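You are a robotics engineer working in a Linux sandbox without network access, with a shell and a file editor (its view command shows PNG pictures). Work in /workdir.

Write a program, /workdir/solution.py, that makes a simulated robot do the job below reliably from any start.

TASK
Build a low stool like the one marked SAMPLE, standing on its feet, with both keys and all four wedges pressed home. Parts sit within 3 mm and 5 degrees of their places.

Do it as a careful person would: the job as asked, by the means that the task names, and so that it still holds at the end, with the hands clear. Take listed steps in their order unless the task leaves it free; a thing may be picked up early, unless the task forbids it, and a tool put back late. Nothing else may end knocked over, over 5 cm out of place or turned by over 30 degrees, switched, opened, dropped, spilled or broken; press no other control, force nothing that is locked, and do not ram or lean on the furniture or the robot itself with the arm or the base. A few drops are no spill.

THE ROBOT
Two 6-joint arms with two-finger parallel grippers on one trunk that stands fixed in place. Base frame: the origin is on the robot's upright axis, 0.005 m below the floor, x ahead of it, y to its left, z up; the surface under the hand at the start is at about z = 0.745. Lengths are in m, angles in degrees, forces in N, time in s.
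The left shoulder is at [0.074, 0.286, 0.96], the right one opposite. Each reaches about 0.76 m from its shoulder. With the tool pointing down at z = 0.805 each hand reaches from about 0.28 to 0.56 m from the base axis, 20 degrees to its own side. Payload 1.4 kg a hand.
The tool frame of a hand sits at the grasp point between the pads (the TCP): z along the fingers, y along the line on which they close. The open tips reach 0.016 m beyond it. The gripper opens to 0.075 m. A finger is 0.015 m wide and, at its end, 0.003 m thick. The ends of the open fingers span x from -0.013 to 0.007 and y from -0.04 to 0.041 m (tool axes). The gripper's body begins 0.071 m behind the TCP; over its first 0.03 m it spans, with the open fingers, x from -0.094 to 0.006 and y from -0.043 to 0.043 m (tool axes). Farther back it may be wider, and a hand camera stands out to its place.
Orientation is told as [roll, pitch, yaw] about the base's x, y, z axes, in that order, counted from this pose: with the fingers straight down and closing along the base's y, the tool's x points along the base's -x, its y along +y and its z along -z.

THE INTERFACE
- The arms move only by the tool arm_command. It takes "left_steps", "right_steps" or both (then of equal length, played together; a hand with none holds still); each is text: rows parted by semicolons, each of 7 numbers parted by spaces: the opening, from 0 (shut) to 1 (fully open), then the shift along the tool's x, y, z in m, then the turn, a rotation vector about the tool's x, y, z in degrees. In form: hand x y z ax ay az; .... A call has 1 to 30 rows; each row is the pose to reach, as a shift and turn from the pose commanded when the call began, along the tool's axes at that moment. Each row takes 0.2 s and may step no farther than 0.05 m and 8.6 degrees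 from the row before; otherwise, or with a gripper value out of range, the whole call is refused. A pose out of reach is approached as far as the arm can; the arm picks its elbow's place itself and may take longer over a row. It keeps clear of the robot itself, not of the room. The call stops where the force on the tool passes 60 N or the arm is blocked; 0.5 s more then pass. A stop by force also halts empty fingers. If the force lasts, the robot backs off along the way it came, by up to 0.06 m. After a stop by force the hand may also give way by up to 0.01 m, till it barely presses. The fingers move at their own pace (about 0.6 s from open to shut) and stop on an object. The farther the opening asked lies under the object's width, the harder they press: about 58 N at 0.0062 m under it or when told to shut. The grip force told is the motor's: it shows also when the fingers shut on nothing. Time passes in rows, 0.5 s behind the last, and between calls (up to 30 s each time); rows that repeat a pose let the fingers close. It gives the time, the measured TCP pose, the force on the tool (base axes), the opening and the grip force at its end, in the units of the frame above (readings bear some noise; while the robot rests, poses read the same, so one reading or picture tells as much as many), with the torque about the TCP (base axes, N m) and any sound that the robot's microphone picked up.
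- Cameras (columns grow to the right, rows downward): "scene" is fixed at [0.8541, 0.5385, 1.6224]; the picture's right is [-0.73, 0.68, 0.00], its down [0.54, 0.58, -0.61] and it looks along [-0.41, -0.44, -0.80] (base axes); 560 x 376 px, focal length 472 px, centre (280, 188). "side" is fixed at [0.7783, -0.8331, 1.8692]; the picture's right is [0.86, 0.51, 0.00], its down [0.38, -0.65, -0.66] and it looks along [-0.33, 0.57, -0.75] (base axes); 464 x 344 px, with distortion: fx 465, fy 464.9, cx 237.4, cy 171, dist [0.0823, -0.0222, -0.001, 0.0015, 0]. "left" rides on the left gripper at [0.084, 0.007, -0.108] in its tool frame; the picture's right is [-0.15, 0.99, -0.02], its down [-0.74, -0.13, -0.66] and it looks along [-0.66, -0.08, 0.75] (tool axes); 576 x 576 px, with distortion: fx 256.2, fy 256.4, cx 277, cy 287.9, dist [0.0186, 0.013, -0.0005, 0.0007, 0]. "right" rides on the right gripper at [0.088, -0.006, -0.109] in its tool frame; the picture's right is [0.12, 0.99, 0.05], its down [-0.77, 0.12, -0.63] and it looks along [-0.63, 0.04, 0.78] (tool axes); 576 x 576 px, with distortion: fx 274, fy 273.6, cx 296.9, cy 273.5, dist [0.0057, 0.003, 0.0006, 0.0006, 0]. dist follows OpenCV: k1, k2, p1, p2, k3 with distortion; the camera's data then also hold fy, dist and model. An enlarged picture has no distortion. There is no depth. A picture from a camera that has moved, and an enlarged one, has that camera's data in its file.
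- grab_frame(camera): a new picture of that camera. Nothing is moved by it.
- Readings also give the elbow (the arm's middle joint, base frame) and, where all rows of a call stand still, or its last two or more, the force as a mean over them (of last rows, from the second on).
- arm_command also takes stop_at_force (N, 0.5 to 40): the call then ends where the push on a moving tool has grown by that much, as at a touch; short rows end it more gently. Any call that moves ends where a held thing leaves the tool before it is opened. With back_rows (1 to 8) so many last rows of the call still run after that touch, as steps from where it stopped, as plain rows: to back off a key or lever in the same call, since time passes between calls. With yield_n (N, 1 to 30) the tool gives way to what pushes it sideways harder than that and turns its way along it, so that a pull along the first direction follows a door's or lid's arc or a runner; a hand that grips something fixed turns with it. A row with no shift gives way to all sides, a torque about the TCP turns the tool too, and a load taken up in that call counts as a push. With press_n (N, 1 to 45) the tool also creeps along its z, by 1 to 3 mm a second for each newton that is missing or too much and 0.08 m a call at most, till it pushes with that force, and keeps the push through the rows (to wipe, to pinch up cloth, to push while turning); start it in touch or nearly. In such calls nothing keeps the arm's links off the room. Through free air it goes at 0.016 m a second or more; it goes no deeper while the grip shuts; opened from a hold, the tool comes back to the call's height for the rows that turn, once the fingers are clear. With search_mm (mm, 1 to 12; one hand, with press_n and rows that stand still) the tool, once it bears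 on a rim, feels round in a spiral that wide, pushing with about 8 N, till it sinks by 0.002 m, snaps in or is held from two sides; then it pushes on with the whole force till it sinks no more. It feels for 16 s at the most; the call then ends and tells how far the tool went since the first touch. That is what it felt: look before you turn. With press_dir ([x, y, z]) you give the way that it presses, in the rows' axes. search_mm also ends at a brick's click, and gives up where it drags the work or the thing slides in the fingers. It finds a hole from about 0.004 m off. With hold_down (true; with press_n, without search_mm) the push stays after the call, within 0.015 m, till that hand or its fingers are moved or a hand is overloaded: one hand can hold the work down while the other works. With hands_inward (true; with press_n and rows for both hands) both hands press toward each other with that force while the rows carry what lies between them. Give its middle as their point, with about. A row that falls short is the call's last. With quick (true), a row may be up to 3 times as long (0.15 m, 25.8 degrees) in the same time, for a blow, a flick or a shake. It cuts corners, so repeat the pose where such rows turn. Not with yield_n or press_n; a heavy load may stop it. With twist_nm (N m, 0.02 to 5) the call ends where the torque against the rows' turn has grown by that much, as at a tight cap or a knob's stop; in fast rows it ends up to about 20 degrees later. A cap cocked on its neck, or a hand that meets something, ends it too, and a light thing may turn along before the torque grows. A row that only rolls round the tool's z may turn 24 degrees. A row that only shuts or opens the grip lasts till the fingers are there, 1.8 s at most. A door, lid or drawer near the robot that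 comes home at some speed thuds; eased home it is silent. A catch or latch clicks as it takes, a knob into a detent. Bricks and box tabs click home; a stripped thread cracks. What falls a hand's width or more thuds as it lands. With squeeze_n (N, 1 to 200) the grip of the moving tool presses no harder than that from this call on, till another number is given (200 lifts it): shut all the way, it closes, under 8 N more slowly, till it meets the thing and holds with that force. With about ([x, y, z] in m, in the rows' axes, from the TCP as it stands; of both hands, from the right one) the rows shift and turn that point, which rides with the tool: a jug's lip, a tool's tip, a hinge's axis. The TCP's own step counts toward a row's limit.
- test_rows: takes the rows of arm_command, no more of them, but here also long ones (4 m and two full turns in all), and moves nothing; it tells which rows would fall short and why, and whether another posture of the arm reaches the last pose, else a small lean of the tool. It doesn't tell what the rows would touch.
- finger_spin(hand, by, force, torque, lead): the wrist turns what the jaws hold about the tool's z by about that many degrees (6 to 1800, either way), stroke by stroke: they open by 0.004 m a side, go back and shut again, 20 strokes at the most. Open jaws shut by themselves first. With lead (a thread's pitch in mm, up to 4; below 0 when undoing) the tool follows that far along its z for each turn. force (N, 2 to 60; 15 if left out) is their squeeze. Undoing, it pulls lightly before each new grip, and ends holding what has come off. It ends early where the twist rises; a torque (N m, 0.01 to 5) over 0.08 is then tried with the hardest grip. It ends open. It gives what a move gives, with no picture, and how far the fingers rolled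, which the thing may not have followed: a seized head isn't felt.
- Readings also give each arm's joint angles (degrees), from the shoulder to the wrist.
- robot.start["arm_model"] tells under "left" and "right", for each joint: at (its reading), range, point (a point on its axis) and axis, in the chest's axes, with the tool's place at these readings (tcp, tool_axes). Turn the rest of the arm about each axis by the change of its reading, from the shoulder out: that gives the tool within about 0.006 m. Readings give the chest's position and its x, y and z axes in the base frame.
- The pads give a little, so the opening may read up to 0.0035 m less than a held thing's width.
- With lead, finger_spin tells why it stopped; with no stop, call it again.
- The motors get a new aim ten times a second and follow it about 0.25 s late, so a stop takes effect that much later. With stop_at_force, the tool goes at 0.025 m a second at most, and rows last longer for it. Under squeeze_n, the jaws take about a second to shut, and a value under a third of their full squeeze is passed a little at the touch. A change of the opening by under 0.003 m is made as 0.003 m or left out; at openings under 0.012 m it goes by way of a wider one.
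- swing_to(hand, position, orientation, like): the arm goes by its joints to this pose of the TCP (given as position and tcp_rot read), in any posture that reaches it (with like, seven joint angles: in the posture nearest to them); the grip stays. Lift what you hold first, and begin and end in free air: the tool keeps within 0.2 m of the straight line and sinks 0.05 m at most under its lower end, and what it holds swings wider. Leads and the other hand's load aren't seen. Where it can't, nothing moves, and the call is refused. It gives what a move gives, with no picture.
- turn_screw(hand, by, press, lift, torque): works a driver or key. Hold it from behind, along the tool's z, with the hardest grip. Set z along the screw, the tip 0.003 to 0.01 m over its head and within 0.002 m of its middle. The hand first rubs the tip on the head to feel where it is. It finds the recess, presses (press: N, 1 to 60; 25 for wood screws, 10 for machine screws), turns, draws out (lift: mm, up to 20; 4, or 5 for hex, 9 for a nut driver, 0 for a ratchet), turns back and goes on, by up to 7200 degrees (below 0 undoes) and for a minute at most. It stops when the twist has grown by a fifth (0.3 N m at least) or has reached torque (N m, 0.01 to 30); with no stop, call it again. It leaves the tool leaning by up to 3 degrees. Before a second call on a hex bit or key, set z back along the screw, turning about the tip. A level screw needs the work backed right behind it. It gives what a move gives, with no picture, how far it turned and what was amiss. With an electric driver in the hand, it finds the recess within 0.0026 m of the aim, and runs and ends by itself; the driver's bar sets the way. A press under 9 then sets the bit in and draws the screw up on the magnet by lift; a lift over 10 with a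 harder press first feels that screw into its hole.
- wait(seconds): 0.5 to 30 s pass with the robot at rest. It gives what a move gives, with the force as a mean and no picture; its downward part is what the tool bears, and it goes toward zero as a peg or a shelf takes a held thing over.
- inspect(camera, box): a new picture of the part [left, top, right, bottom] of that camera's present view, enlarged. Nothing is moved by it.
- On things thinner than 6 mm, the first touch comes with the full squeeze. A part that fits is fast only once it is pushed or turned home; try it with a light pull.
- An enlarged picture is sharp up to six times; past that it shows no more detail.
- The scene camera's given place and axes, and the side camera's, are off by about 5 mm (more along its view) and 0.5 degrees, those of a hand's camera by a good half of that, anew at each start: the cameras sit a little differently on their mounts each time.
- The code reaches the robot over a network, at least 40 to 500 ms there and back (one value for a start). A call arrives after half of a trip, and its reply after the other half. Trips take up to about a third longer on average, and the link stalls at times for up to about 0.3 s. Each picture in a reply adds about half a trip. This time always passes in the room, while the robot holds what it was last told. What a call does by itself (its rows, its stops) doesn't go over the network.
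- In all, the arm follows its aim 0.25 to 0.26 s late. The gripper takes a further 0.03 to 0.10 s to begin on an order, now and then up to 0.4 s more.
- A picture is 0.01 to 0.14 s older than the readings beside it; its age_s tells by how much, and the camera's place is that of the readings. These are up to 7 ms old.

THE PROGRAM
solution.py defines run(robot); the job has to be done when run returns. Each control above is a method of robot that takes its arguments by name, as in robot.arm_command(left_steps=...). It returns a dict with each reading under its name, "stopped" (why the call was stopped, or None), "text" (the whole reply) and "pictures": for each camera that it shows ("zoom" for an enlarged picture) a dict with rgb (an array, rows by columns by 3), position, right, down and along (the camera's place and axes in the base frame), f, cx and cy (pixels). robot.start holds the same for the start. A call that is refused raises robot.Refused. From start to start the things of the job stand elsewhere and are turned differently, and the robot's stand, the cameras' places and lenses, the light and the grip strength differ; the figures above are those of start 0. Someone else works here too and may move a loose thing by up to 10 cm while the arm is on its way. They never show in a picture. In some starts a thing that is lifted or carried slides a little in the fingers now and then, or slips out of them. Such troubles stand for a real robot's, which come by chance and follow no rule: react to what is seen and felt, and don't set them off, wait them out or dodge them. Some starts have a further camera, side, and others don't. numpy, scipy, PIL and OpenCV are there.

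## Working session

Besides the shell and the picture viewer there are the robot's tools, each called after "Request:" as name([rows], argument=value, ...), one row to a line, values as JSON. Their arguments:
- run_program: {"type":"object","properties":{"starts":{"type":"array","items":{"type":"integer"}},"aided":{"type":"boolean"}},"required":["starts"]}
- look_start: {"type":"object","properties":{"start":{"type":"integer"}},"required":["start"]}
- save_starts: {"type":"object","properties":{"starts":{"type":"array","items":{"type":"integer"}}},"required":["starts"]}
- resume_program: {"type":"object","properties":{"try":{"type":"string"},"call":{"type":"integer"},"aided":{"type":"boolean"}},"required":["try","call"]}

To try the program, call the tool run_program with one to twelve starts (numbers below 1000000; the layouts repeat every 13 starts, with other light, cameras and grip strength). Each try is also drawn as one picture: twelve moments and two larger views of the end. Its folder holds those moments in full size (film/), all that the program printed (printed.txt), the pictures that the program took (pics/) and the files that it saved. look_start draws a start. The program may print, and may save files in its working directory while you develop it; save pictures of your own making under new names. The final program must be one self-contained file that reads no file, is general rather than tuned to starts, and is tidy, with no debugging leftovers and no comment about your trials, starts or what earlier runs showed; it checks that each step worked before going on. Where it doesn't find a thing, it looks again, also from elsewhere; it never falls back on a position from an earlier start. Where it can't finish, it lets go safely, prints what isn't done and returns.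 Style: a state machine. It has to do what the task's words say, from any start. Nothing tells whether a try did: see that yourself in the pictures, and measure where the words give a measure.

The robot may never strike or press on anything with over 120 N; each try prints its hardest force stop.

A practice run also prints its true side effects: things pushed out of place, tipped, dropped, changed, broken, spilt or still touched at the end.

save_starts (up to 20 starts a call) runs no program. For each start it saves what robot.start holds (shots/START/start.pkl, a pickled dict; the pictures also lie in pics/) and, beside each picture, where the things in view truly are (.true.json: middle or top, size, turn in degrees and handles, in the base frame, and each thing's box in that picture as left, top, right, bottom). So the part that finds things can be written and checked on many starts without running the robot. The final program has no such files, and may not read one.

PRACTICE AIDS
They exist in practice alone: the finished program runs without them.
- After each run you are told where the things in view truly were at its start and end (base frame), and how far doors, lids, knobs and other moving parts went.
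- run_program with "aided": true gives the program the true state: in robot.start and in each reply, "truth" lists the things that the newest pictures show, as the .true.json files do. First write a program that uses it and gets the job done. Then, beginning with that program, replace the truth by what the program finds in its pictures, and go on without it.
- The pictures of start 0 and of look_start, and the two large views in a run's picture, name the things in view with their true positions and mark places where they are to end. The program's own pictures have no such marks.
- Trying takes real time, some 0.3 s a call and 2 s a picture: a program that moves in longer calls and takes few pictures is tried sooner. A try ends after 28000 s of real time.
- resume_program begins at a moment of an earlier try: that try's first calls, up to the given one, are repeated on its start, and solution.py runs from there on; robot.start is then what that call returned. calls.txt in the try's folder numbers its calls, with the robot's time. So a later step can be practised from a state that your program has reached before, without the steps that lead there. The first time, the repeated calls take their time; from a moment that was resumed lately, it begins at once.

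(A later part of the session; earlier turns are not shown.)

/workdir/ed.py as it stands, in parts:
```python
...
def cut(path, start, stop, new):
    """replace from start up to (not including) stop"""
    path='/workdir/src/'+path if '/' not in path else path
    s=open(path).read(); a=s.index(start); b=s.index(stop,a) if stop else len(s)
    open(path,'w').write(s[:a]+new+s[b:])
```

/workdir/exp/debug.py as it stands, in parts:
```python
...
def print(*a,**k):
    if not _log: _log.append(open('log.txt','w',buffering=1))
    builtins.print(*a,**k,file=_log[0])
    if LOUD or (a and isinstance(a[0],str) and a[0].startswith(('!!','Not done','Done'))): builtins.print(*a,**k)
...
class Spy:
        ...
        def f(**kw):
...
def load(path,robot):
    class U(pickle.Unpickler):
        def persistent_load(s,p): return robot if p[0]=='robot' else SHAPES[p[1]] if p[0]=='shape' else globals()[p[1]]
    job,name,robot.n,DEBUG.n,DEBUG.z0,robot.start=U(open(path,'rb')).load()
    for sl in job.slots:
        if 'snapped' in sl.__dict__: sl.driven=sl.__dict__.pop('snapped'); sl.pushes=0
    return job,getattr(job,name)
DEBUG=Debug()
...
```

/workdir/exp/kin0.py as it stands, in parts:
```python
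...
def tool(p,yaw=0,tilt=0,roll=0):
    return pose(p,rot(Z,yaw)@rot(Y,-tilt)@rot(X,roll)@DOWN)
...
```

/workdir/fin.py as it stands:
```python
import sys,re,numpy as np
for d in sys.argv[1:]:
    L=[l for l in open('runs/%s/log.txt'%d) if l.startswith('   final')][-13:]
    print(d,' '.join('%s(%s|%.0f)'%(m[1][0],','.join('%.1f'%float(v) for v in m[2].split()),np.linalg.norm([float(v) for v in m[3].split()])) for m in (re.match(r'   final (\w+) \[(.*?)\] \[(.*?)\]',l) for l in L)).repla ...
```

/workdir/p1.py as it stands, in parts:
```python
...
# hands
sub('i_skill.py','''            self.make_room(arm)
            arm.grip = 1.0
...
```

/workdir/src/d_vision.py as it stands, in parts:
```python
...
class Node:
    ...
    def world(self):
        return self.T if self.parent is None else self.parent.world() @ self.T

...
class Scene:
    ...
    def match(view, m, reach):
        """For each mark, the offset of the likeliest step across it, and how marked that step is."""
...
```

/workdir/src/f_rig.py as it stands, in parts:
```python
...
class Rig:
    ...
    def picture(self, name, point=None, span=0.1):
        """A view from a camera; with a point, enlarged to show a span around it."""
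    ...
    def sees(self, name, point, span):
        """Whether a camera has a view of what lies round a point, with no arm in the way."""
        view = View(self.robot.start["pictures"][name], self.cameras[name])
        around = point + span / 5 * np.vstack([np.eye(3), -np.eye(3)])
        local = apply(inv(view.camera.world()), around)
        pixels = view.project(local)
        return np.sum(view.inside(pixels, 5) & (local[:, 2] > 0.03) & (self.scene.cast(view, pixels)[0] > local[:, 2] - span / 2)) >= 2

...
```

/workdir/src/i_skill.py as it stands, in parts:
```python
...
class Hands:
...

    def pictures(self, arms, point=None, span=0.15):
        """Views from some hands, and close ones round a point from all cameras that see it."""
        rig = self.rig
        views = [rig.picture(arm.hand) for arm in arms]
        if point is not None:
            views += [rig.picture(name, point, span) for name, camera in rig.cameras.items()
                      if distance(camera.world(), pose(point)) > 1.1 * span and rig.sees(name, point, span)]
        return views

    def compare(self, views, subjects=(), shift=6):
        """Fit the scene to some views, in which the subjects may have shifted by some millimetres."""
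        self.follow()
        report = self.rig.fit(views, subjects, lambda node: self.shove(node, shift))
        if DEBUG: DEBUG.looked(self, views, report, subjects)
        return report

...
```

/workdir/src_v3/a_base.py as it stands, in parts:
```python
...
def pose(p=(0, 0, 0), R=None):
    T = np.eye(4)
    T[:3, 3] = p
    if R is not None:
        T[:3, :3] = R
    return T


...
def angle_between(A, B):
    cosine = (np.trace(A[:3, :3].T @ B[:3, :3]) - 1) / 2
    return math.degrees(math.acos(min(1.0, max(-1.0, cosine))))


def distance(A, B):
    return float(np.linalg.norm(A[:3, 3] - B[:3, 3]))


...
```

View /workdir/m.png

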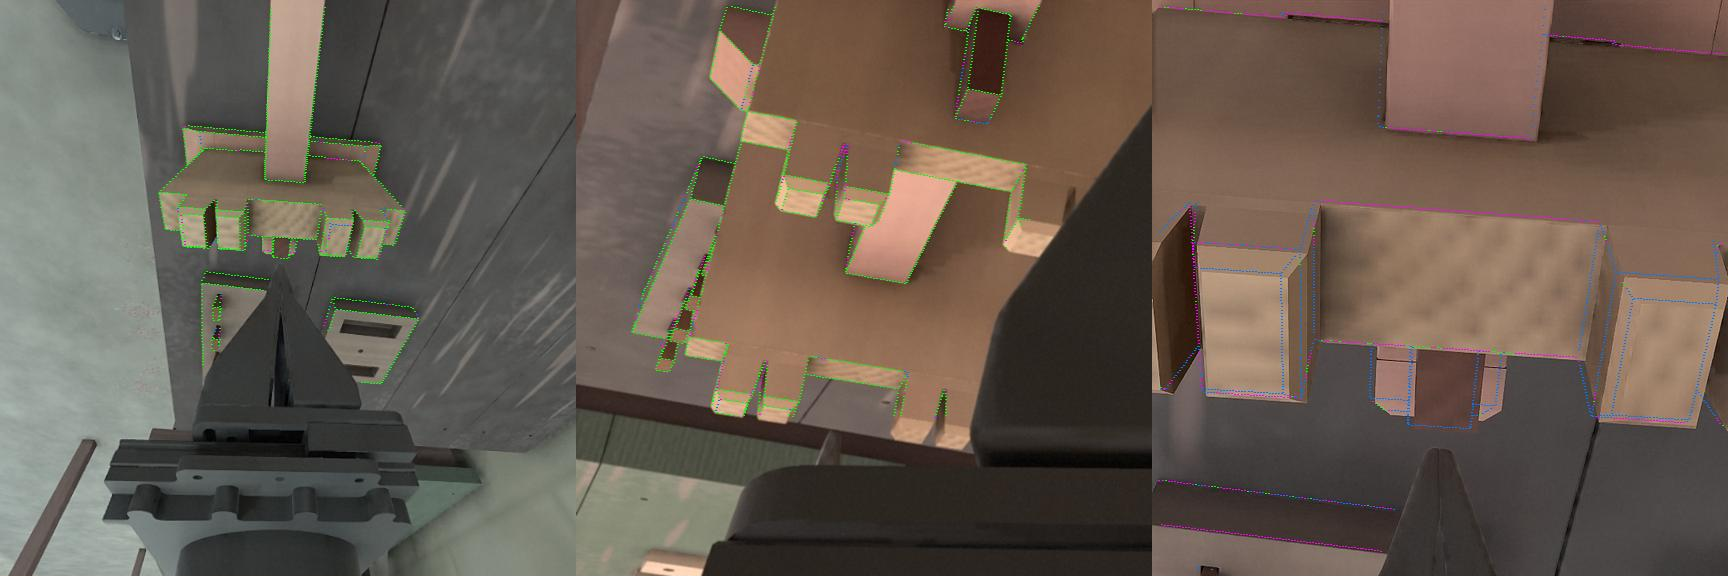

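```bash
cd /workdir && cat > t43.py <<'EOF'
import sys,re,json,glob,numpy as np
for run in sys.argv[1:]:
    calls=[int(l.split()[0]) for l in open('runs/%s/calls.txt'%run) if 'grab_frame' in l or 'inspect' in l]
    files=sorted((f for f in glob.glob('runs/%s/pics/*.json'%run) if '/000_' not in f),key=lambda f:int(f.split('/')[-1].split('_')[0]))
    calls=calls[-len(files):]; out=[]
    for l in open('runs/%s/log.txt'%run):
        m=re.match(r'  look (\d+) \[(\d+)\] (\w+)',l)
        if not m: continue
        for c in 'LR':
            if m[3].count(c)==2:
                try: a,b=[json.load(open(files[calls.index(int(m[2])-len(m[3])+1+i)])) for i,x in enumerate(m[3]) if x==c]
                except ValueError: continue
                d=np.linalg.norm(np.subtract(a['position'],b['position']))*1000; r=np.degrees(np.linalg.norm(np.subtract(a['along'],b['along'])))
                out.append((d,r))
                if d>0.35 or r>0.1 or (run[:3]=='042' and m[1]=='113'): print(run,'%.2f mm %.2f deg'%(d,r),l[:110].strip())
    print(run,len(out),np.percentile(out,[50,90,100],axis=0).round(2).tolist())
EOF
python3 t43.py 042_start7 039_start{0,1,2,3,5,6,7,9,10,11,12} | cut -c1-200; sed -n 476,490p runs/042_start7/calls.txt; grep '^48[0-4]' runs/042_start7/readings.txt
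```

```text
042_start7 0.37 mm 0.07 deg look 99 [396] RLRcs key 0.66/115 e[-0.1 -0.8  1.2] z61.0 t3  l:chi0/0.1mm r:chi3/0.8mm   low:
042_start7 0.28 mm 0.05 deg look 113 [487] RLRs key 0.33/35 e[-0.4 -0.2  0.1] z62.0 t3  l:chi0/0.2mm r:chi3/1.1mm   low:
042_start7 20 [[0.0, 0.01], [0.12, 0.03], [0.37, 0.07]]
039_start0 0.37 mm 0.03 deg look 100 [411] RLRcs key 0.82/144 e[-1.7  0.1  2.3] z85.0 t2  l:chi0/0.1mm r:chi1/0.4mm   low:
039_start0 43 [[0.0, 0.01], [0.14, 0.02], [0.37, 0.08]]
039_start1 0.22 mm 0.22 deg look 55 [167] RLLRc stretcher 0.82/447 e[-1.4  0.1  2.8] z54.0 t1 | end 0.89/364 e[-1.1 -0.3  2.3] z6.0 t1
039_start1 0.17 mm 0.10 deg look 88 [322] RRcs key 0.99/78 e[-1.1  0.1  2.2] z69.0 t3  r:chi2/0.9mm   low:
039_start1 42 [[0.0, 0.01], [0.1, 0.02], [0.24, 0.22]]
039_start2 0.55 mm 0.02 deg look 80 [267] RLRcs key 0.82/150 e[-0.7  0.2 -0. ] z101.0 t4 | stretcher 0.87/186 e[-1.6 -0.2 -0.1] z52.0 t0
039_start2 18 [[0.0, 0.01], [0.17, 0.03], [0.55, 0.03]]
039_start3 0.57 mm 0.04 deg look 87 [337] LLRc key 0.98/105 e[0.5 0.3 2.1] z76.0 t2  l:chi2/0.6mm r:chi1/0.3mm   low:
039_start3 0.65 mm 0.10 deg look 96 [400] RLRcs key 0.90/111 e[-0.1  0.9  2. ] z92.0 t6 | stretcher 0.82/258 e[-0.1  0.6  1.9] z53.0 t0
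039_start3 45 [[0.0, 0.01], [0.17, 0.03], [0.65, 0.1]]
039_start5 38 [[0.0, 0.0], [0.1, 0.01], [0.1, 0.01]]
039_start6 0.86 mm 0.18 deg look 84 [310] RLRc key 0.61/101 e[-2.8  1.   1.6] z83.0 t4  l:chi0/0.4mm r:chi2/0.8mm   low:
039_start6 0.64 mm 0.06 deg look 158 [723] RLRcs wedge 0.88/132 e[-2.1  0.6  2.2] z54.0 t0  l:chi2/0.6mm r:chi0/0.5mm   low:
039_start6 54 [[0.0, 0.01], [0.19, 0.03], [0.86, 0.18]]
039_start7 17 [[0.0, 0.01], [0.22, 0.03], [0.24, 0.06]]
039_start9 0.70 mm 0.03 deg look 175 [791] RRc key 0.87/29 e[-0.5  0.6 -0.3] z53.0 t3  r:chi3/1.0mm   low:
039_start9 45 [[0.0, 0.01], [0.1, 0.01], [0.7, 0.04]]
039_start10 1.46 mm 0.07 deg look 95 [401] LLRcs key 0.52/63 e[ 0.1  1.4 -0.2] z54.0 t4  l:chi6/1.8mm r:chi2/0.5mm   low: stretcher:0.52/
039_start10 50 [[0.0, 0.0], [0.1, 0.01], [1.46, 0.07]]
039_start11 0.24 mm 0.10 deg look 159 [690] RLRcs wedge 0.60/57 e[0.9 1.2 3.1] z147.0 t14 | end 0.93/265 e[-0.6  1.   1. ] z6.0 t0  l:chi
039_start11 46 [[0.0, 0.01], [0.16, 0.03], [0.33, 0.1]]
039_start12 1.44 mm 0.12 deg look 76 [256] RRcs key 0.89/103 e[-1.   0.6  0.4] z104.0 t4 | stretcher 0.91/129 e[-0.4  0.6  0.4] z54.0 t0
039_start12 1.72 mm 0.10 deg look 80 [289] RLRcs stretcher 0.86/245 e[-0.7 -0.1 -0.5] z54.0 t0 | key 0.88/57 e[-0.3 -0.2 -0.6] z88.0 t4
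039_start12 0.65 mm 0.03 deg look 89 [387] LLRcs key 0.93/128 e[-0.7  0.4 -0.4] z83.0 t7  l:chi1/0.7mm r:chi0/0.1mm   low:
039_start12 20 [[0.0, 0.0], [0.73, 0.04], [1.72, 0.12]]
476 588.7 s arm_command
477 590.0 s arm_command
478 591.4 s arm_command
479 592.8 s arm_command
480 594.1 s arm_command
481 595.9 s arm_command
482 597.6 s arm_command
483 599.2 s arm_command
484 599.2 s grab_frame
485 599.3 s inspect
486 599.4 s inspect
487 599.5 s inspect
488 602.9 s arm_command
489 604.6 s arm_command
490 606.4 s arm_command
480 arm_command rows [('r', 4)] r p[ 495.7 -192.2  889.8] F[-5.  -1.   5.6] w0.0 g45
481 arm_command rows [('r', 6)] r p[ 495.7 -191.3  892. ] F[4.5 0.3 1.7] w0.0 g45
482 arm_command rows [('r', 6)] r p[ 496.  -192.3  891.7] F[1.5 0.2 0.8] w0.0 g45
483 arm_command rows [('r', 4)] r p[ 495.4 -193.9  915.7] F[-1.3 -0.9 -1.3] w0.0 g44
```

```bash
cd /workdir && cat > t44.py <<'EOF'
import sys,re,json,glob,numpy as np
rows=[]
for run in sys.argv[1:]:
    L=[l.split() for l in open('runs/%s/calls.txt'%run) if l[0].isdigit()]
    files=sorted((f for f in glob.glob('runs/%s/pics/*.json'%run) if '/000_' not in f),key=lambda f:int(f.split('/')[-1].split('_')[0]))
    rd={}
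    for l in open('runs/%s/readings.txt'%run):
        for m in re.finditer(r'([lr]) p\[(.*?)\]',l): rd[int(l.split()[0]),m[1]]=np.array(m[2].split(),float)
    it=iter(files); last=None; data={'l':[],'r':[]}
    for c,t,_,k,*_ in L:
        if k=='arm_command': last=(int(c),float(t))
        elif k in('grab_frame','inspect'):
            d=json.load(open(next(it))); p=np.array(d['position'])*1000; R=np.array([d['right'],d['down'],d['along']])
            for h in 'lr':
                if last and (last[0],h) in rd and abs(np.linalg.norm(p-rd[last[0],h])-138)<12: data[h].append((int(c),float(t)-last[1],*(R@(rd[last[0],h]-p))))
    for h,v in data.items():
        v=np.array(v); e=np.linalg.norm(v[:,2:]-np.median(v[:,2:],0),axis=1); ok=e<10
        print(run,h,len(v),'dt %.2f'%np.median(v[:,1]),np.percentile(e[ok],[50,80,90,100]).round(2),[(int(c),round(float(t),1),round(float(x),1)) for c,t,x in zip(v[:,0],v[:,1],e) if 10>x>0.6])
EOF
python3 t44.py 039_start{0,1,3,6,10,12} | cut -c1-400
```

```text
039_start0 l 41 dt 0.10 [0.31 0.47 0.55 0.67] [(10, 0.1, 0.6), (141, 0.2, 0.7)]
039_start0 r 136 dt 0.10 [0.3  0.41 0.5  0.82] [(186, 0.1, 0.8), (264, 0.1, 0.6), (521, 0.2, 0.7)]
039_start1 l 36 dt 0.10 [0.25 0.32 0.37 0.44] []
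039_start1 r 136 dt 0.10 [0.27 0.39 0.45 0.98] [(166, 0.4, 1.0)]
039_start3 l 54 dt 0.10 [0.28 0.37 0.41 1.01] [(82, 0.1, 1.0), (335, 0.3, 0.9)]
039_start3 r 126 dt 0.10 [0.28 0.36 0.43 0.66] [(392, 0.3, 0.7), (398, 0.4, 0.7)]
039_start6 l 27 dt 0.10 [0.29 0.36 0.4  0.45] []
039_start6 r 166 dt 0.10 [0.28 0.38 0.44 1.31] [(71, 0.1, 0.6), (131, 0.1, 0.7), (210, 0.0, 0.7), (309, 0.3, 1.3), (721, 0.3, 0.9)]
039_start10 l 54 dt 0.20 [0.25 0.39 0.5  1.51] [(89, 0.3, 0.7), (91, 0.2, 0.7), (398, 0.6, 1.5)]
039_start10 r 144 dt 0.30 [0.29 0.43 0.51 1.59] [(108, 0.2, 0.8), (207, 0.2, 1.6), (630, 0.3, 0.9), (632, 1.0, 0.8), (685, 0.2, 0.7), (687, 0.9, 0.7), (798, 0.2, 0.6), (799, 0.6, 0.7)]
039_start12 l 46 dt 0.40 [0.31 0.41 0.44 0.97] [(384, 1.0, 1.0)]
039_start12 r 59 dt 0.40 [0.29 0.42 0.49 1.72] [(141, 0.4, 0.7), (254, 1.0, 1.6), (287, 1.4, 1.7)]
```

```bash
cd /workdir && cat > e6.py <<'EOF'
from ed import *
cut('i_skill.py','''    def pictures(self''','''    def compare(self''','''    def pictures(self, arms, point=None, span=0.15):
        """Views from some hands, and close ones round a point from all cameras that see it; anew if a hand stirs meanwhile."""
        rig = self.rig
        close = [name for name, camera in rig.cameras.items()
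                 if point is not None and distance(camera.world(), pose(point)) > 1.1 * span and rig.sees(name, point, span)]
        for _ in range(3):
            views = [rig.picture(arm.hand) for arm in arms]
            tools = [arm.tool.T for arm in arms]
            views += [rig.picture(name, point, span) for name in close[::-1]][::-1]
            if all(distance(arm.tool.T, T) < 0.0002 and angle_between(arm.tool.T, T) < 0.04 for arm, T in zip(arms, tools)):
                break
            if DEBUG: print('   stirred')
        return views

''')
EOF
python3 e6.py; grep -n -A14 'STATE inspect_stool' runs/039_start{0,1,3,5,6,9,10,11}/log.txt | grep -v final | cut -c10-200; python3 fin.py 039_start{0,1,3,5,6,9,10,11}; cat src/a_base.py | head -40
```

```text
start0/log.txt:434:STATE inspect_stool call 800 real 1550 cpu 152 scale 0.988 floor 747.5
start0/log.txt-435-  look 166 [806] RLRcs key 0.87/13 e[-0.1 -2.9 -0.5] z57.0 t3  l:chi0/0.1mm r:chi2/0.8mm   low: 
start0/log.txt-436-   MOVED key in stool 0.18->0.74/22 [ 1.  -0.3 -1.1] [0.5 0.1 0. ]
start0/log.txt-437-  look 167 [812] LLcs key 0.74/16 e[-0.7 -4.  -1.6] z57.0 t3  l:chi2/0.6mm   low: 
start0/log.txt-438-  look 168 [817] RRc key 1.00/7 e[-1.9 -0.2  2.6] z55.0 t3  r:chi1/0.7mm   low: 
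start0/log.txt-439-  look 169 [821] RRc key 0.76/21 e[-1.9 -0.2  2.6] z55.0 t3  r:chi0/0.3mm   low: 

start1/log.txt:364:STATE inspect_stool call 672 real 1325 cpu 129 scale 0.943 floor 740.9
start1/log.txt-365-  look 160 [678] LLcs key 0.94/14 e[-1.6 -0.2  2.8] z54.0 t3  l:chi1/0.6mm   low: 
start1/log.txt-366-  look 161 [683] LLcs key 0.90/24 e[-1.4 -0.4  3. ] z54.0 t3  l:chi3/0.9mm   low: 
start1/log.txt-367-  look 162 [689] RRcs key 0.44/16 e[-0.4 -0.4  2.6] z55.0 t4  r:chi3/1.2mm   low: 
start1/log.txt-368-  look 163 [694] RRcs key 0.88/21 e[-0.4 -0.4  2.7] z55.0 t4  r:chi3/1.1mm   low: 

start3/log.txt:413:STATE inspect_stool call 768 real 1377 cpu 145 scale 0.954 floor 735.7
start3/log.txt-414-  look 162 [774] LLRc key 0.76/15 e[0.3 0.2 1.2] z54.0 t3  l:chi0/0.5mm r:chi1/0.5mm   low: 
start3/log.txt-415-  look 163 [779] LLRc key 0.93/27 e[0.1 0.3 1.4] z54.0 t3  l:chi3/0.9mm r:chi0/0.1mm   low: 
start3/log.txt-416-  look 164 [785] RRcs key 0.93/18 e[-0.1  0.1  1.2] z53.0 t3  r:chi3/0.5mm   low: 
start3/log.txt-417-  look 165 [790] RRcs key 0.93/24 e[-0.1  0.   1.3] z53.0 t3  r:chi3/0.8mm   low: 

start5/log.txt:381:STATE inspect_stool call 705 real 1597 cpu 137 scale 0.941 floor 737.1
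start5/log.txt-382-  look 158 [711] RLRcs key 0.86/19 e[-0.1 -0.5  0.4] z54.0 t3  l:chi0/0.1mm r:chi3/1.1mm   low: 
start5/log.txt-383-  look 159 [717] LLcs key 0.82/28 e[-0.1 -0.4  0.2] z54.0 t3  l:chi4/0.8mm   low: 
start5/log.txt-384-  look 160 [723] LLRcs key 0.93/12 e[0.2 0.1 0.4] z55.0 t3  l:chi4/1.8mm r:chi1/0.3mm   low: 
start5/log.txt-385-  look 161 [729] RRcs key 0.87/36 e[0.1 0.1 0.5] z55.0 t3  r:chi1/0.1mm   low: 

start6/log.txt:412:STATE inspect_stool call 770 real 1418 cpu 143 scale 0.966 floor 740.6
start6/log.txt-413-  look 167 [777] LLRcs key 0.94/24 e[-1.9  0.2  3.1] z54.0 t3  l:chi7/1.5mm r:chi1/0.5mm   low: 
start6/log.txt-414-  look 168 [783] LLRcs key 0.90/27 e[-2.1  0.4  2.9] z54.0 t3  l:chi2/1.1mm r:chi0/0.1mm   low: 
start6/log.txt-415-  look 169 [788] RRc key 1.00/21 e[-2.2  0.3  1.8] z52.0 t4  r:chi1/0.4mm   low: 
start6/log.txt-416-  look 170 [792] RRc key 0.91/25 e[-2.3  0.5  1.8] z52.0 t4  r:chi2/0.4mm   low: 

start9/log.txt:425:STATE inspect_stool call 773 real 1617 cpu 141 scale 0.939 floor 734.8
start9/log.txt-426-  look 173 [780] LLRcs key 0.95/17 e[-0.5  0.5 -0.1] z53.0 t3  l:chi2/0.6mm r:chi1/0.4mm   low: 
start9/log.txt-427-  look 174 [786] LLRcs key 0.78/26 e[-0.5  0.5 -0. ] z53.0 t3  l:chi2/0.6mm r:chi0/0.1mm   low: 
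start9/log.txt-428-  look 175 [791] RRc key 0.87/29 e[-0.5  0.6 -0.3] z53.0 t3  r:chi3/1.0mm   low: 
start9/log.txt-429-  look 176 [796] RRcs key 0.95/22 e[-0.4  0.6 -0.3] z53.0 t3  r:chi1/0.2mm   low: 

start10/log.txt:474:STATE inspect_stool call 859 real 1830 cpu 157 scale 0.939 floor 749.1
start10/log.txt-475-  look 179 [865] LLcs key 0.97/17 e[0.4 0.8 0.1] z54.0 t3  l:chi2/0.8mm   low: 
start10/log.txt-476-  look 180 [870] LLcs key 0.93/29 e[0.2 1.  0. ] z54.0 t3  l:chi2/0.5mm   low: 
start10/log.txt-477-  look 181 [876] RRcs key 0.98/18 e[-0.1  0.8 -0.4] z52.0 t4  r:chi4/1.3mm   low: 
start10/log.txt-478-  look 182 [881] RRcs key 0.85/23 e[-0.1  0.9 -0.2] z52.0 t4  r:chi1/0.7mm   low: 

start11/log.txt:430:STATE inspect_stool call 834 real 1772 cpu 175 scale 0.965 floor 745.7
start11/log.txt-431-  look 181 [840] LLcs key 0.96/19 e[0.3 0.2 0.8] z56.0 t3  l:chi1/0.4mm   low: 
start11/log.txt-432-  look 182 [845] LLcs key 0.85/30 e[0.3 0.2 0.6] z56.0 t3  l:chi4/0.8mm   low: 
start11/log.txt-433-  look 183 [851] RRcs key 0.94/16 e[-0.4  0.6  0.4] z56.0 t3  r:chi1/0.5mm   low: 
start11/log.txt-434-  look 184 [856] RRcs key 0.87/24 e[-0.4  0.6  0.5] z56.0 t3  r:chi5/0.4mm   low: 
039_start0 f(-.3,.4,0|0) f(-.5,.2,-.1|0) e(.2,.3,-.1|0) s(0,0,-.5|0) e(-.2,.4,-.1|0) k(3.0,.4,-5.8|2) k(.1,-.3,-3.4|1) b(.1,.1,-.1|0) b(.2,.1,-.1|0) w(-.3,.4,.1|1) w(.1,.4,.1|0) w(-.1,.4,.1|1) w(0,.4,0|0)
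039_start1 f(-1.4,-.6,0|1) f(-.7,.2,.3|0) e(-.8,-.2,0|0) s(-.8,-.3,-.3|0) e(-.4,-.2,.1|0) k(-1.5,-.5,-2.2|1) k(-.3,0,-.8|1) b(-.3,-.3,.1|0) b(-.5,-.3,0|0) w(-.3,-.3,.2|0) w(-.7,-.1,.2|1) w(-.5,-.1,.3|1) w(-.6,-.1,.3|1)
039_start3 f(-.2,-.9,.1|0) f(.1,.1,.3|1) e(.2,-.6,.1|0) s(0,-.1,-.4|0) e(-.1,0,.1|0) k(-.7,-.5,-2.6|1) k(.2,0,-2.7|1) b(-.1,-.2,0|0) b(.1,-.2,0|0) w(.1,-.5,.3|1) w(0,-.5,.3|1) w(-.2,0,.3|1) w(.2,.1,.3|0)
039_start5 f(-2.3,-.6,.2|1) f(-1.6,.3,.1|1) e(-1.9,-.3,.1|0) s(-1.9,.2,-.2|0) e(-2.0,.6,.1|1) k(-2.4,-.1,-1.8|0) k(-1.7,.4,-1.0|1) b(-2.2,.3,0|0) b(-1.7,.4,0|0) w(-2.3,-.3,.3|1) w(-1.9,-.3,.3|1) w(-2.3,.6,.3|1) w(-1.6,.7,.3|0)
039_start6 f(0,1.0,.1|0) f(.1,-.6,.1|1) e(.2,.7,.1|0) s(-.1,.3,-.3|0) e(.1,-.3,.1|0) k(-.2,.4,-2.4|0) k(.6,.5,-4.5|1) b(0,.1,0|0) b(-.1,.4,0|0) w(0,.8,.3|0) w(.2,.8,.2|0) w(-.1,-.2,.3|1) w(0,-.2,.3|0)
039_start9 f(0,.3,.1|0) f(0,-.6,.1|0) e(.2,.1,0|0) s(0,0,-.5|0) e(-.1,-.3,0|0) k(-.5,-.1,-2.9|0) k(.2,.3,-2.2|1) b(.1,-.3,0|0) b(-.1,-.3,-.1|0) w(0,.1,.2|1) w(.1,.2,.2|0) w(-.2,-.2,.2|0) w(-.2,-.3,.2|0)
039_start10 f(-.6,-.8,0|0) f(-.5,-.2,.1|1) e(-.1,-.4,0|0) s(0,0,-.5|0) e(.1,-.3,0|0) k(-.4,0,-1.1|0) k(.1,0,-3.4|0) b(-.3,-.2,0|0) b(-.2,-.1,0|0) w(-.2,-.4,.2|0) w(-.2,-.3,.2|1) w(-.3,-.1,.3|0) w(-.3,-.1,.2|0)
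039_start11 f(-.4,-.6,.1|0) f(-.1,.1,.2|0) e(.2,-.3,.1|0) s(0,0,-.4|0) e(-.1,.3,.1|0) k(-.6,.1,-1.0|1) k(.5,0,-1.1|1) b(.2,-.1,0|0) b(.2,.1,0|0) w(-.1,-.3,.2|0) w(.2,-.3,.2|0) w(-.1,.4,.3|0) w(-.1,.5,.3|0)
import collections
import copy
import functools
import itertools
import math

import cv2
import numpy as np
from scipy.spatial import ConvexHull
from scipy.spatial.transform import Rotation

# ----------------------------------------------------------------------------
# Poses (4 x 4 matrices) and arm kinematics
# ----------------------------------------------------------------------------

HANDS = ("left", "right")
X, Y, Z = np.eye(3)
DOWN = np.diag([-1.0, 1.0, -1.0])


def rot(axis, degrees):
    return Rotation.from_rotvec(np.radians(degrees) * np.asarray(axis, float)).as_matrix()


def pose(p=(0, 0, 0), R=None):
    T = np.eye(4)
    T[:3, 3] = p
    if R is not None:
        T[:3, :3] = R
    return T


WORLD = np.eye(4)
HALF_TURN = pose(R=rot(Z, 180))


def flat_pose(x, y, z, yaw):
    return pose((x, y, z), rot(Z, yaw))
```

```bash
cd /workdir && grep -h '   board ' runs/039_start*/log.txt | awk '{printf "%s%s", $0, (NR%3?" |":"\n")}' | sed -E 's/([0-9]\.[0-9])[0-9]+/\1/g; s/ +/ /g'; cat src/g_find.py | sed -n 1,256p
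```

```text
 board [-0.2 -0.1 9.6] 9.8 [ 3.9 -5.9 -0.6] | board [ 0.4 -1.2 -0.3] 0.2 [ 4. -4. 6.3] | board [-0.2 -0.1 -0. ] 0.0 [-3.8 5.2 -2. ]
 board [ 0.3 -0.4 10.8] 10.9 [ 0.3 -0.1 0.2] | board [ 0.5 -0.5 -0.2] -0.1 [-0.8 -0.6 4.2] | board [ 0.2 -0.4 0.1] 0.0 [ 0.3 0.8 -1.9]
 board [ 0.8 0.1 10.2] 10.2 [-0.5 0.3 1. ] | board [ 1.7 -0.5 0. ] 0.1 [0.3 0.6 1.9] | board [0.1 0.3 0. ] 0.0 [-4.7 5. -1.1]
 board [0.4 0.3 9.8] 10.1 [ 1.2 -0.4 0.4] | board [ 1.1 -0.5 -0.2] -0.0 [-0.4 0.9 1.8] | board [ 0.1 0.1 -0. ] 0.0 [-1. 0.8 -1.6]
 board [-0.3 0.1 9.4] 9.9 [-4. 3.8 -2.2] | board [-0.5 -0.7 -0.5] -0.3 [ 4.8 -4.1 2.6] | board [ 0.1 0.2 -0. ] 0.0 [-4.5 4.2 -1.3]
 board [ 0.2 0.1 11.6] 11.8 [ 1.3 -0.7 -0.4] | board [-0.2 -0.2 -0.5] -0.3 [-0.1 -0.3 1.2] | board [0.1 0.2 0.1] 0.1 [-4.4 2.9 -1.7]
 board [-1.4 -0.6 18.1] 19.2 [ 1.2 -1. 6.5] | board [ 0.5 0.5 12. ] 12.1 [ 0.6 -0.5 0.7] | board [ 0.3 0.1 -0.4] 0.0 [ 1.7 -1.4 3.8]
 board [0.1 0.2 0. ] 0.0 [-1.6 1.1 -1.6] | board [ 0.7 0.7 11.6] 11.8 [ 1.9 -0.9 -1.7] | board [-0.1 0.6 -0.6] -0.4 [-5.3 4.1 0.4]
 board [ 0.2 0.2 -0. ] 0.0 [-5.2 3.4 -1. ] | board [ 0. 0. 11.6] 11.9 [-0.2 0.6 0.4] | board [ 0.4 -0.1 0.1] 0.2 [-0.1 0.3 0.5]
 board [ 0.1 0.2 -0. ] -0.0 [ 0.8 -0.9 -1.8] | board [ 0.4 -0.2 10.4] 10.6 [-0.1 0.5 -0.2] | board [-0. -0.1 -0.3] -0.1 [-1.5 1. 1.7]
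 board [ 0.2 0.2 -0. ] -0.0 [-1.3 0.5 -1.8] | board [ 0.1 -0.3 10.3] 11.6 [-0.1 0.6 1. ] | board [-0.2 -0.1 -0.5] -0.1 [ 2.5 -2.9 1.1]
 board [ 0.1 0.1 -0. ] -0.0 [ 0.6 -0. -2. ] | board [-0.2 0.1 11.5] 11.5 [-1.7 0.9 -0.2] | board [-0.3 0.2 0.3] 0.4 [ 3.3 -1.8 4.8]
 board [ 0.3 0.2 -0. ] 0.0 [-2. 1.8 -1.8] | board [ 0.2 -0.3 9.6] 9.7 [ 0.3 -0.2 -0.1] | board [-0.2 -0.3 -0.7] -0.0 [ 2.3 -1.8 8.7]
 board [-0. -0.2 0. ] 0.1 [ 0.6 -1.1 -1.6] | board [-0.2 0.1 11.3] 11.3 [-0.3 -1.3 0.4] | board [ 0.9 0.1 -0.6] -0.4 [2.5 0. 8.7]
 board [-0.2 -0.2 0.1] 0.1 [ 0.2 0.7 -1.9] | board [ 0.5 -0.2 8.3] 8.3 [-0.6 0.6 -1.1] | board [-0.5 -0.3 -0.7] -0.5 [ 1. -0.8 4.7]
 board [-0.2 -0.3 0.1] 0.1 [-5.2 3.9 -1.3] | board [-0. -0.1 10.1] 10.9 [ 3.7 -2.5 -0.3] | board [-1.1 0.9 -0.5] -0.4 [-0. -0.2 2. ]
 board [0.2 0.3 0. ] 0.0 [-1.5 0.6 -1.7] |

# ----------------------------------------------------------------------------
# Finding things
# ----------------------------------------------------------------------------

# Where the racks hold their parts, in millimetres from the rack's middle on the bench.
RACKED = {"end rack": [("end", (x, 0, 22)) for x in (-40, 40)],
          "key rack": [("key", (x, 27.5, 4)) for x in (-25, 35)] + [("wedge", (x, -27.5, 8)) for x in (-72, -24, 24, 72)]}
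KEY_RACK_PLACE = (15.5, -164, 0)
LOOSE = ("board", "board", "stretcher", "foot", "foot")
PINS = ("key", "wedge")
WORK_AREA = np.array([(0.15, -0.8), (1.15, 0.9)])
# How far first poses may be off, in millimetres and degrees.
ON_BENCH = (8, 8, 0.01), (0.01, 0.01, 4)
FLAT = (3, 3, 0.01), (0.01, 0.01, 4)
ASKEW = 3, 6

Outline = collections.namedtuple("Outline", "T inner ring")


def scattered(points, count):
    """Some of the points, as far apart as they come."""
    chosen, gaps = [0], np.full(len(points), np.inf)
    while len(chosen) < min(count, len(points)):
        gaps = np.minimum(gaps, np.linalg.norm(points - points[chosen[-1]], axis=1))
        chosen.append(int(gaps.argmax()))
    return points[chosen]


def inner_points(shape, count):
    points = np.random.default_rng(0).uniform(shape.low, shape.high, (6000, 3))
    return scattered(points[shape.gap(points) < -min(0.003, shape.radius / 40)], count)


def make_outline(shape, scale):
    """How a shape stands over the origin, with points within it and pairs of points of which one is seen beside it."""
    T, (width, length, height) = lying_pose(shape, scale, np.eye(3)), (shape.high - shape.low) * scale
    x, y = width / 2 + 0.008, length / 2 + 0.008
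    border = np.vstack([np.linspace(a, b, 40) for a, b in itertools.pairwise([(x, y), (-x, y), (-x, -y), (x, -y), (x, y)])])
    ring = scattered(border, 32)
    return Outline(T, apply(T, inner_points(shape, 60) * scale),
                   np.array([np.column_stack([ring, np.full(len(ring), z)]) for z in (0, height)]))


class Finder:
    """Finds things by their outline in wood colour, then tests each find by its edges."""

    def __init__(self, rig):
        self.rig, self.scene = rig, rig.scene
        self.sample = self._add("sample", rig.bench)
        self.end_rack, self.key_rack = (self._add(kind, rig.bench) for kind in RACKED)
        self.parts = [self._add(kind, rig.bench) for kind in LOOSE]
        for rack in (self.end_rack, self.key_rack):
            self.parts += [self._add(kind, rack, place) for kind, place in RACKED[rack.kind]]

    def _add(self, kind, parent, place=(0, 0, 0)):
        T = pose(np.array(place) * self.scene.scale / 1000)
        return self.scene.add(Node(kind, parent, T, None, "rack" if kind in RACKED else "wood"), (1.5, 1.5, 0.5), 1)

    def show(self, root, present):
        for node in self.scene.family(root):
            node.shape = SHAPES[node.kind] if present else None

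    def missing(self):
        return [node for node in (self.sample, self.end_rack, self.key_rack, *self.parts) if node.shape is None]

    def guesses(self, node, view, timber):
        """First poses for a thing that stands on the bench, as (score, pose)."""
        scale = self.scene.scale
        if node is self.key_rack:
            beside = pose(np.array(KEY_RACK_PLACE) * scale / 1000)
            return [(1.0, self.end_rack.T @ flip @ beside) for flip in (np.eye(4), HALF_TURN) if self.end_rack.shape]
        return self.sweep(view, timber, make_outline(SHAPES["racked ends" if node is self.end_rack else node.kind], scale))

    def trial(self, views, node, T, spread):
        """How well a thing fits some views from a first pose on, and the scene's poses with it."""
        scene = self.scene
        before, cov, parent = scene.snapshot(), scene.cov.copy(), node.parent
        scene.reset(node, self.rig.bench, T, *spread, WORLD)
        self.show(node, True)
        report = scene.fit(views)
        shares, weights = np.array([report.get(member, (0, 0)) for member in scene.family(node)]).T
        after = scene.snapshot()
        self.show(node, False)
        scene.restore(before)
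        scene.cov, node.parent = cov, parent
        return shares @ np.sqrt(weights) / (np.sqrt(weights).sum() + 1), after

    def find(self, view):
        """Look in a view for the missing things that stand on the bench, and pose those that are found."""
        for group in ([self.sample], [self.end_rack], [self.key_rack], self.parts[:len(LOOSE)]):
            while self.find_one({node.kind: node for node in group if node.shape is None}.values(), view):
                pass

    def find_one(self, nodes, view):
        if not nodes:
            return False
        timber = self.timber(view)
        guesses = [(*guess, node) for node in nodes for guess in self.guesses(node, view, timber)]
        best = (0.5, None, None)
        for _, T, node in sorted(guesses, key=lambda guess: -guess[0])[:6]:
            best = max(best, (*self.trial([view], node, T, ON_BENCH), node), key=lambda option: option[0])
            if DEBUG>1: print('   ',node.kind,round(_,2),T[:2,3].round(3),round(yaw_of(T)),'best',round(best[0],2))
            if best[0] > 0.7:
                break
        _, poses, node = best
        if node:
            self.scene.restore(poses)
            self.scene.reset(node, self.rig.bench, node.T, (80, 80, 0.01), (0.01, 0.01, 20), WORLD)
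            self.show(node, True)
            self.scene.measure(view, node)
            self.scene.loosen(node, (1.5, 1.5, 0), (0, 0, 1), WORLD)
        return node is not None

    def stray_wood(self, view, kind):
        """Places on the bench where a view shows wood that no known thing accounts for, as (area, point)."""
        mask = cv2.morphologyEx(np.uint8(self.timber(view, kind in PINS) > 0.3), cv2.MORPH_OPEN, np.ones((3, 3), np.uint8))
        _, _, stats, centres = cv2.connectedComponentsWithStats(mask)
        camera = view.camera.world()
        rays = view.rays(centres[1:]) @ camera[:3, :3].T
        depths = (self.rig.floor() + 0.015 - camera[2, 3]) / np.minimum(rays[:, 2], -0.01)
        points, areas = camera[:3, 3] + depths[:, None] * rays, stats[1:, cv2.CC_STAT_AREA] * (depths / view.focal[0]) ** 2
        return [(area, point) for area, point in zip(areas, points)
                if area > 0.25 * SHAPES[kind].radius * min(SHAPES[kind].radius, 0.03)
                and np.all((WORK_AREA[0] < point[:2]) & (point[:2] < WORK_AREA[1]))]

    def tumble(self, kind, views, point):
        """Poses near a point, turned in any way, at which a part lies within the stray wood of all views; best first."""
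        shape, scale, floor, random = SHAPES[kind], self.scene.scale, self.rig.floor(), np.random.default_rng(0)
        cloud, radius = (inner_points(shape, 48) - shape.middle) * scale, shape.radius * scale
        timbers = [self.timber(view, kind in PINS) for view in views]

        def shade(points):
            return np.mean([lookup(timber, view.project(apply(inv(view.camera.world()), points)))
                            for view, timber in zip(views, timbers)], axis=0)

        def rate(places, turns):
            points = cloud @ turns.transpose(0, 2, 1) + places[:, None]
            return shade(points).mean(1) - 20 * np.maximum(floor - points[..., 2].min(1), 0)

        places = random.uniform(-0.06, 0.06, (40000, 3)) + (*point[:2], max(point[2] - 0.04, floor + 0.06))
        places = random.choice(places[np.argsort(-shade(places[:, None])[:, 0])[:200]], 20000)
        turns = Rotation.from_quat(random.normal(size=(len(places), 4))).as_matrix()
        best = np.argsort(-rate(places, turns))[:60]
        places, turns = places[best], turns[best]
        for stride in np.geomspace(0.3, 0.015, 40):
            steps = stride * random.normal(size=(len(places), 20, 6)) * (np.arange(20) > 0)[:, None]
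            places = (places[:, None] + 0.5 * radius * steps[..., :3]).reshape(-1, 3)
            turns = np.repeat(turns, 20, axis=0) @ turned(steps[..., 3:].reshape(-1, 3) * (0.5 + np.ptp(cloud, axis=0) / radius))
            scores = rate(places, turns).reshape(-1, 20)
            best = scores.argmax(1) + 20 * np.arange(len(scores))
            places, turns = places[best], turns[best]
        found = []
        for index in np.argsort(-scores.max(1)):
            T = pose(places[index] - floor * Z, turns[index]) @ pose(-shape.middle * scale)
            for twin in (plainest(kind, scale, twin) for twin in (T, T @ half_turn(kind, scale, Y))):
                if scores[index].max() > 0.15 and all(distance(twin, U) > radius / 4 or angle_between(twin, U) > 25 for U in found):
                    found.append(twin)
                    if DEBUG>1: print('    tumble %.2f'%scores[index].max(),places[index]*1000,twin[2,:3]*100)
        return found

    def find_fallen(self, part, outlines, views, point):
        """Look for a part near a point, however it lies: by its outline in some views and its edges in the present ones."""
        scale, kind = self.scene.scale, part.kind
        starts = [(inv(self.rig.bench.T) @ part.world(), ASKEW)]
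        for T in self.tumble(kind, outlines, point)[:6]:
            lie = lying_pose(SHAPES[kind], scale, RESTS[kind][rest_of(kind, T)])
            upright = T @ inv(lie)
            if tilt_of(upright) < 25 and upright[2, 3] < 0.006:
                starts.append((flat_pose(*upright[:2, 3], 0, yaw_of(upright)) @ lie, FLAT))
            starts.append((T, ASKEW))
        best = (0.55, None, None)
        for T, spread in starts:
            share, poses = self.trial(views, part, T, spread)
            if DEBUG: print('    trial',spread is FLAT,'%.2f'%share,T[:3,3]*1000,poses[0][self.scene.nodes.index(part)][2,:3]*100)
            best = max(best, (share + 0.03 * (spread is FLAT), poses, spread), key=lambda option: option[0])
            if best[0] > 0.85:
                break
        _, poses, spread = best
        if poses:
            self.scene.restore(poses)
            self.scene.reset(part, self.rig.bench, part.T, *spread, WORLD)
            self.show(part, True)

    def near_edge(self, views):
        """The bench's edge toward the robot, as a pose on it whose y axis points inward. The racks stand square to it."""
        frame = self.key_rack.world() @ pose(SHAPES["key rack"].low * self.scene.scale * Y)
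        along, inward = np.meshgrid(np.arange(-0.8, 0.1, 0.01), np.arange(0, -0.13, -0.002))
        points = apply(frame, np.dstack([along, inward, 0 * along]))
        steps = []
        for view in views:
            pixels = view.project(apply(inv(view.camera.world()), points))
            free = view.inside(pixels, 8) & (self.scene.cast(view, pixels.reshape(-1, 2))[1] < 0).reshape(along.shape)
            colour = cv2.blur(lookup(view.colour, pixels), (1, 5))[:, free.all(0)] if free.all(0).any() else None
            if colour is not None:
                steps.append(np.linalg.norm(colour[6:] - colour[:-6], axis=2) / (colour[3:-3, :, 0] + 30))
        if not steps:
            return frame
        profile = np.minimum(np.hstack(steps), 0.3).mean(1)
        if DEBUG>1: print((profile*100).round().astype(int))
        first = np.flatnonzero(profile > 0.85 * profile.max())[0]
        return frame @ pose(inward[first + 3, 0] * Y) if profile.max() > 1.5 * np.median(profile) else frame

    def timber(self, view, dark=False):
        """A picture that is 1 on pale wood, or on dark, -1 off it and 0 where a known thing is in the way."""
        known = np.zeros(view.rgb.shape[:2], np.uint8)
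        back = inv(view.camera.world())
        for node in self.scene.nodes:
            for piece in node.shape.pieces if node.shape and not (dark and node.stuff == "rack") else ():
                points = apply(back @ node.world(), piece * self.scene.size_of(node))
                if points[:, 2].min() > 0.02:
                    cv2.fillConvexPoly(known, cv2.convexHull(view.project(points).round().astype(np.int32)), 1)
        rim = 2 * math.ceil(view.focal[0] / 500) + 1
        known = cv2.dilate(known, np.ones((rim, rim), np.uint8)) | (view.border == 0)
        rgb = cv2.GaussianBlur(view.rgb.astype(np.float32), (0, 0), 1.0) + 6
        woodiness = 2.2 * np.log(rgb[..., 0] / rgb[..., 1]) if dark else cv2.GaussianBlur(view.wood, (0, 0), 1.0)
        bench = view.project(apply(back, self._grid(0.01)))
        column, row = bench[view.inside(bench)].astype(int).T
        levels = woodiness[row, column][known[row, column] == 0]
        level = np.percentile(levels, 20 if dark else 35) if len(levels) else np.inf
        return np.float32(np.clip((woodiness - level - 0.42) / (0.12 if dark else 0.2), -1, 1) * (1 - known))

    def _grid(self, step):
        x, y = np.meshgrid(*(np.arange(low, high, step) for low, high in WORK_AREA.T))
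        return np.column_stack([x.ravel(), y.ravel(), np.full(x.size, self.rig.floor())])

    def sweep(self, view, timber, outline):
        """The likeliest poses on the bench for an outline, as (score, pose)."""
        back = inv(view.camera.world()).astype(np.float32)

        def shade(spots, points):
            local = apply(back, spots).astype(np.float32)[:, None] + (points @ back[:3, :3].T).astype(np.float32)
            return lookup(timber, view.project(local))

        def rate(spots, yaw):
            R = rot(Z, yaw)
            inner = shade(spots, outline.inner @ R.T)
            ring = np.minimum(*(shade(spots, level @ R.T) for level in outline.ring))
            return sum(values.sum(1) / (np.abs(values).sum(1) + 0.25 * values.shape[1]) for values in (inner, -ring)) / 1.6

        step = np.clip(np.ptp(outline.inner[:, :2], axis=0).min() / 3, 0.004, 0.012)
        spots = self._grid(step)
        core = outline.inner[np.argsort(np.linalg.norm(outline.inner[:, :2], axis=1))[:30:4]]
        spots = spots[shade(spots, core).max(1) > 0.5]
        if not len(spots):
            return []
        yaws = np.arange(0, 180, np.clip(np.degrees(1.3 * step / np.abs(outline.inner[:, :2]).max()), 4, 12))
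        scores = np.array([rate(spots, yaw) for yaw in yaws])
        found = []
        while len(found) < 3 and scores.max() > 0.3:
            turn_index, spot = np.unravel_index(scores.argmax(), scores.shape)
            found.append((scores.max(), flat_pose(*spots[spot] - self.rig.floor() * Z, yaws[turn_index]) @ outline.T))
            near = np.linalg.norm(spots - spots[spot], axis=1) < 3.5 * step
            scores[np.ix_(np.abs(wrap(yaws - yaws[turn_index], 180)) < 20, near)] = -1
        return found
```

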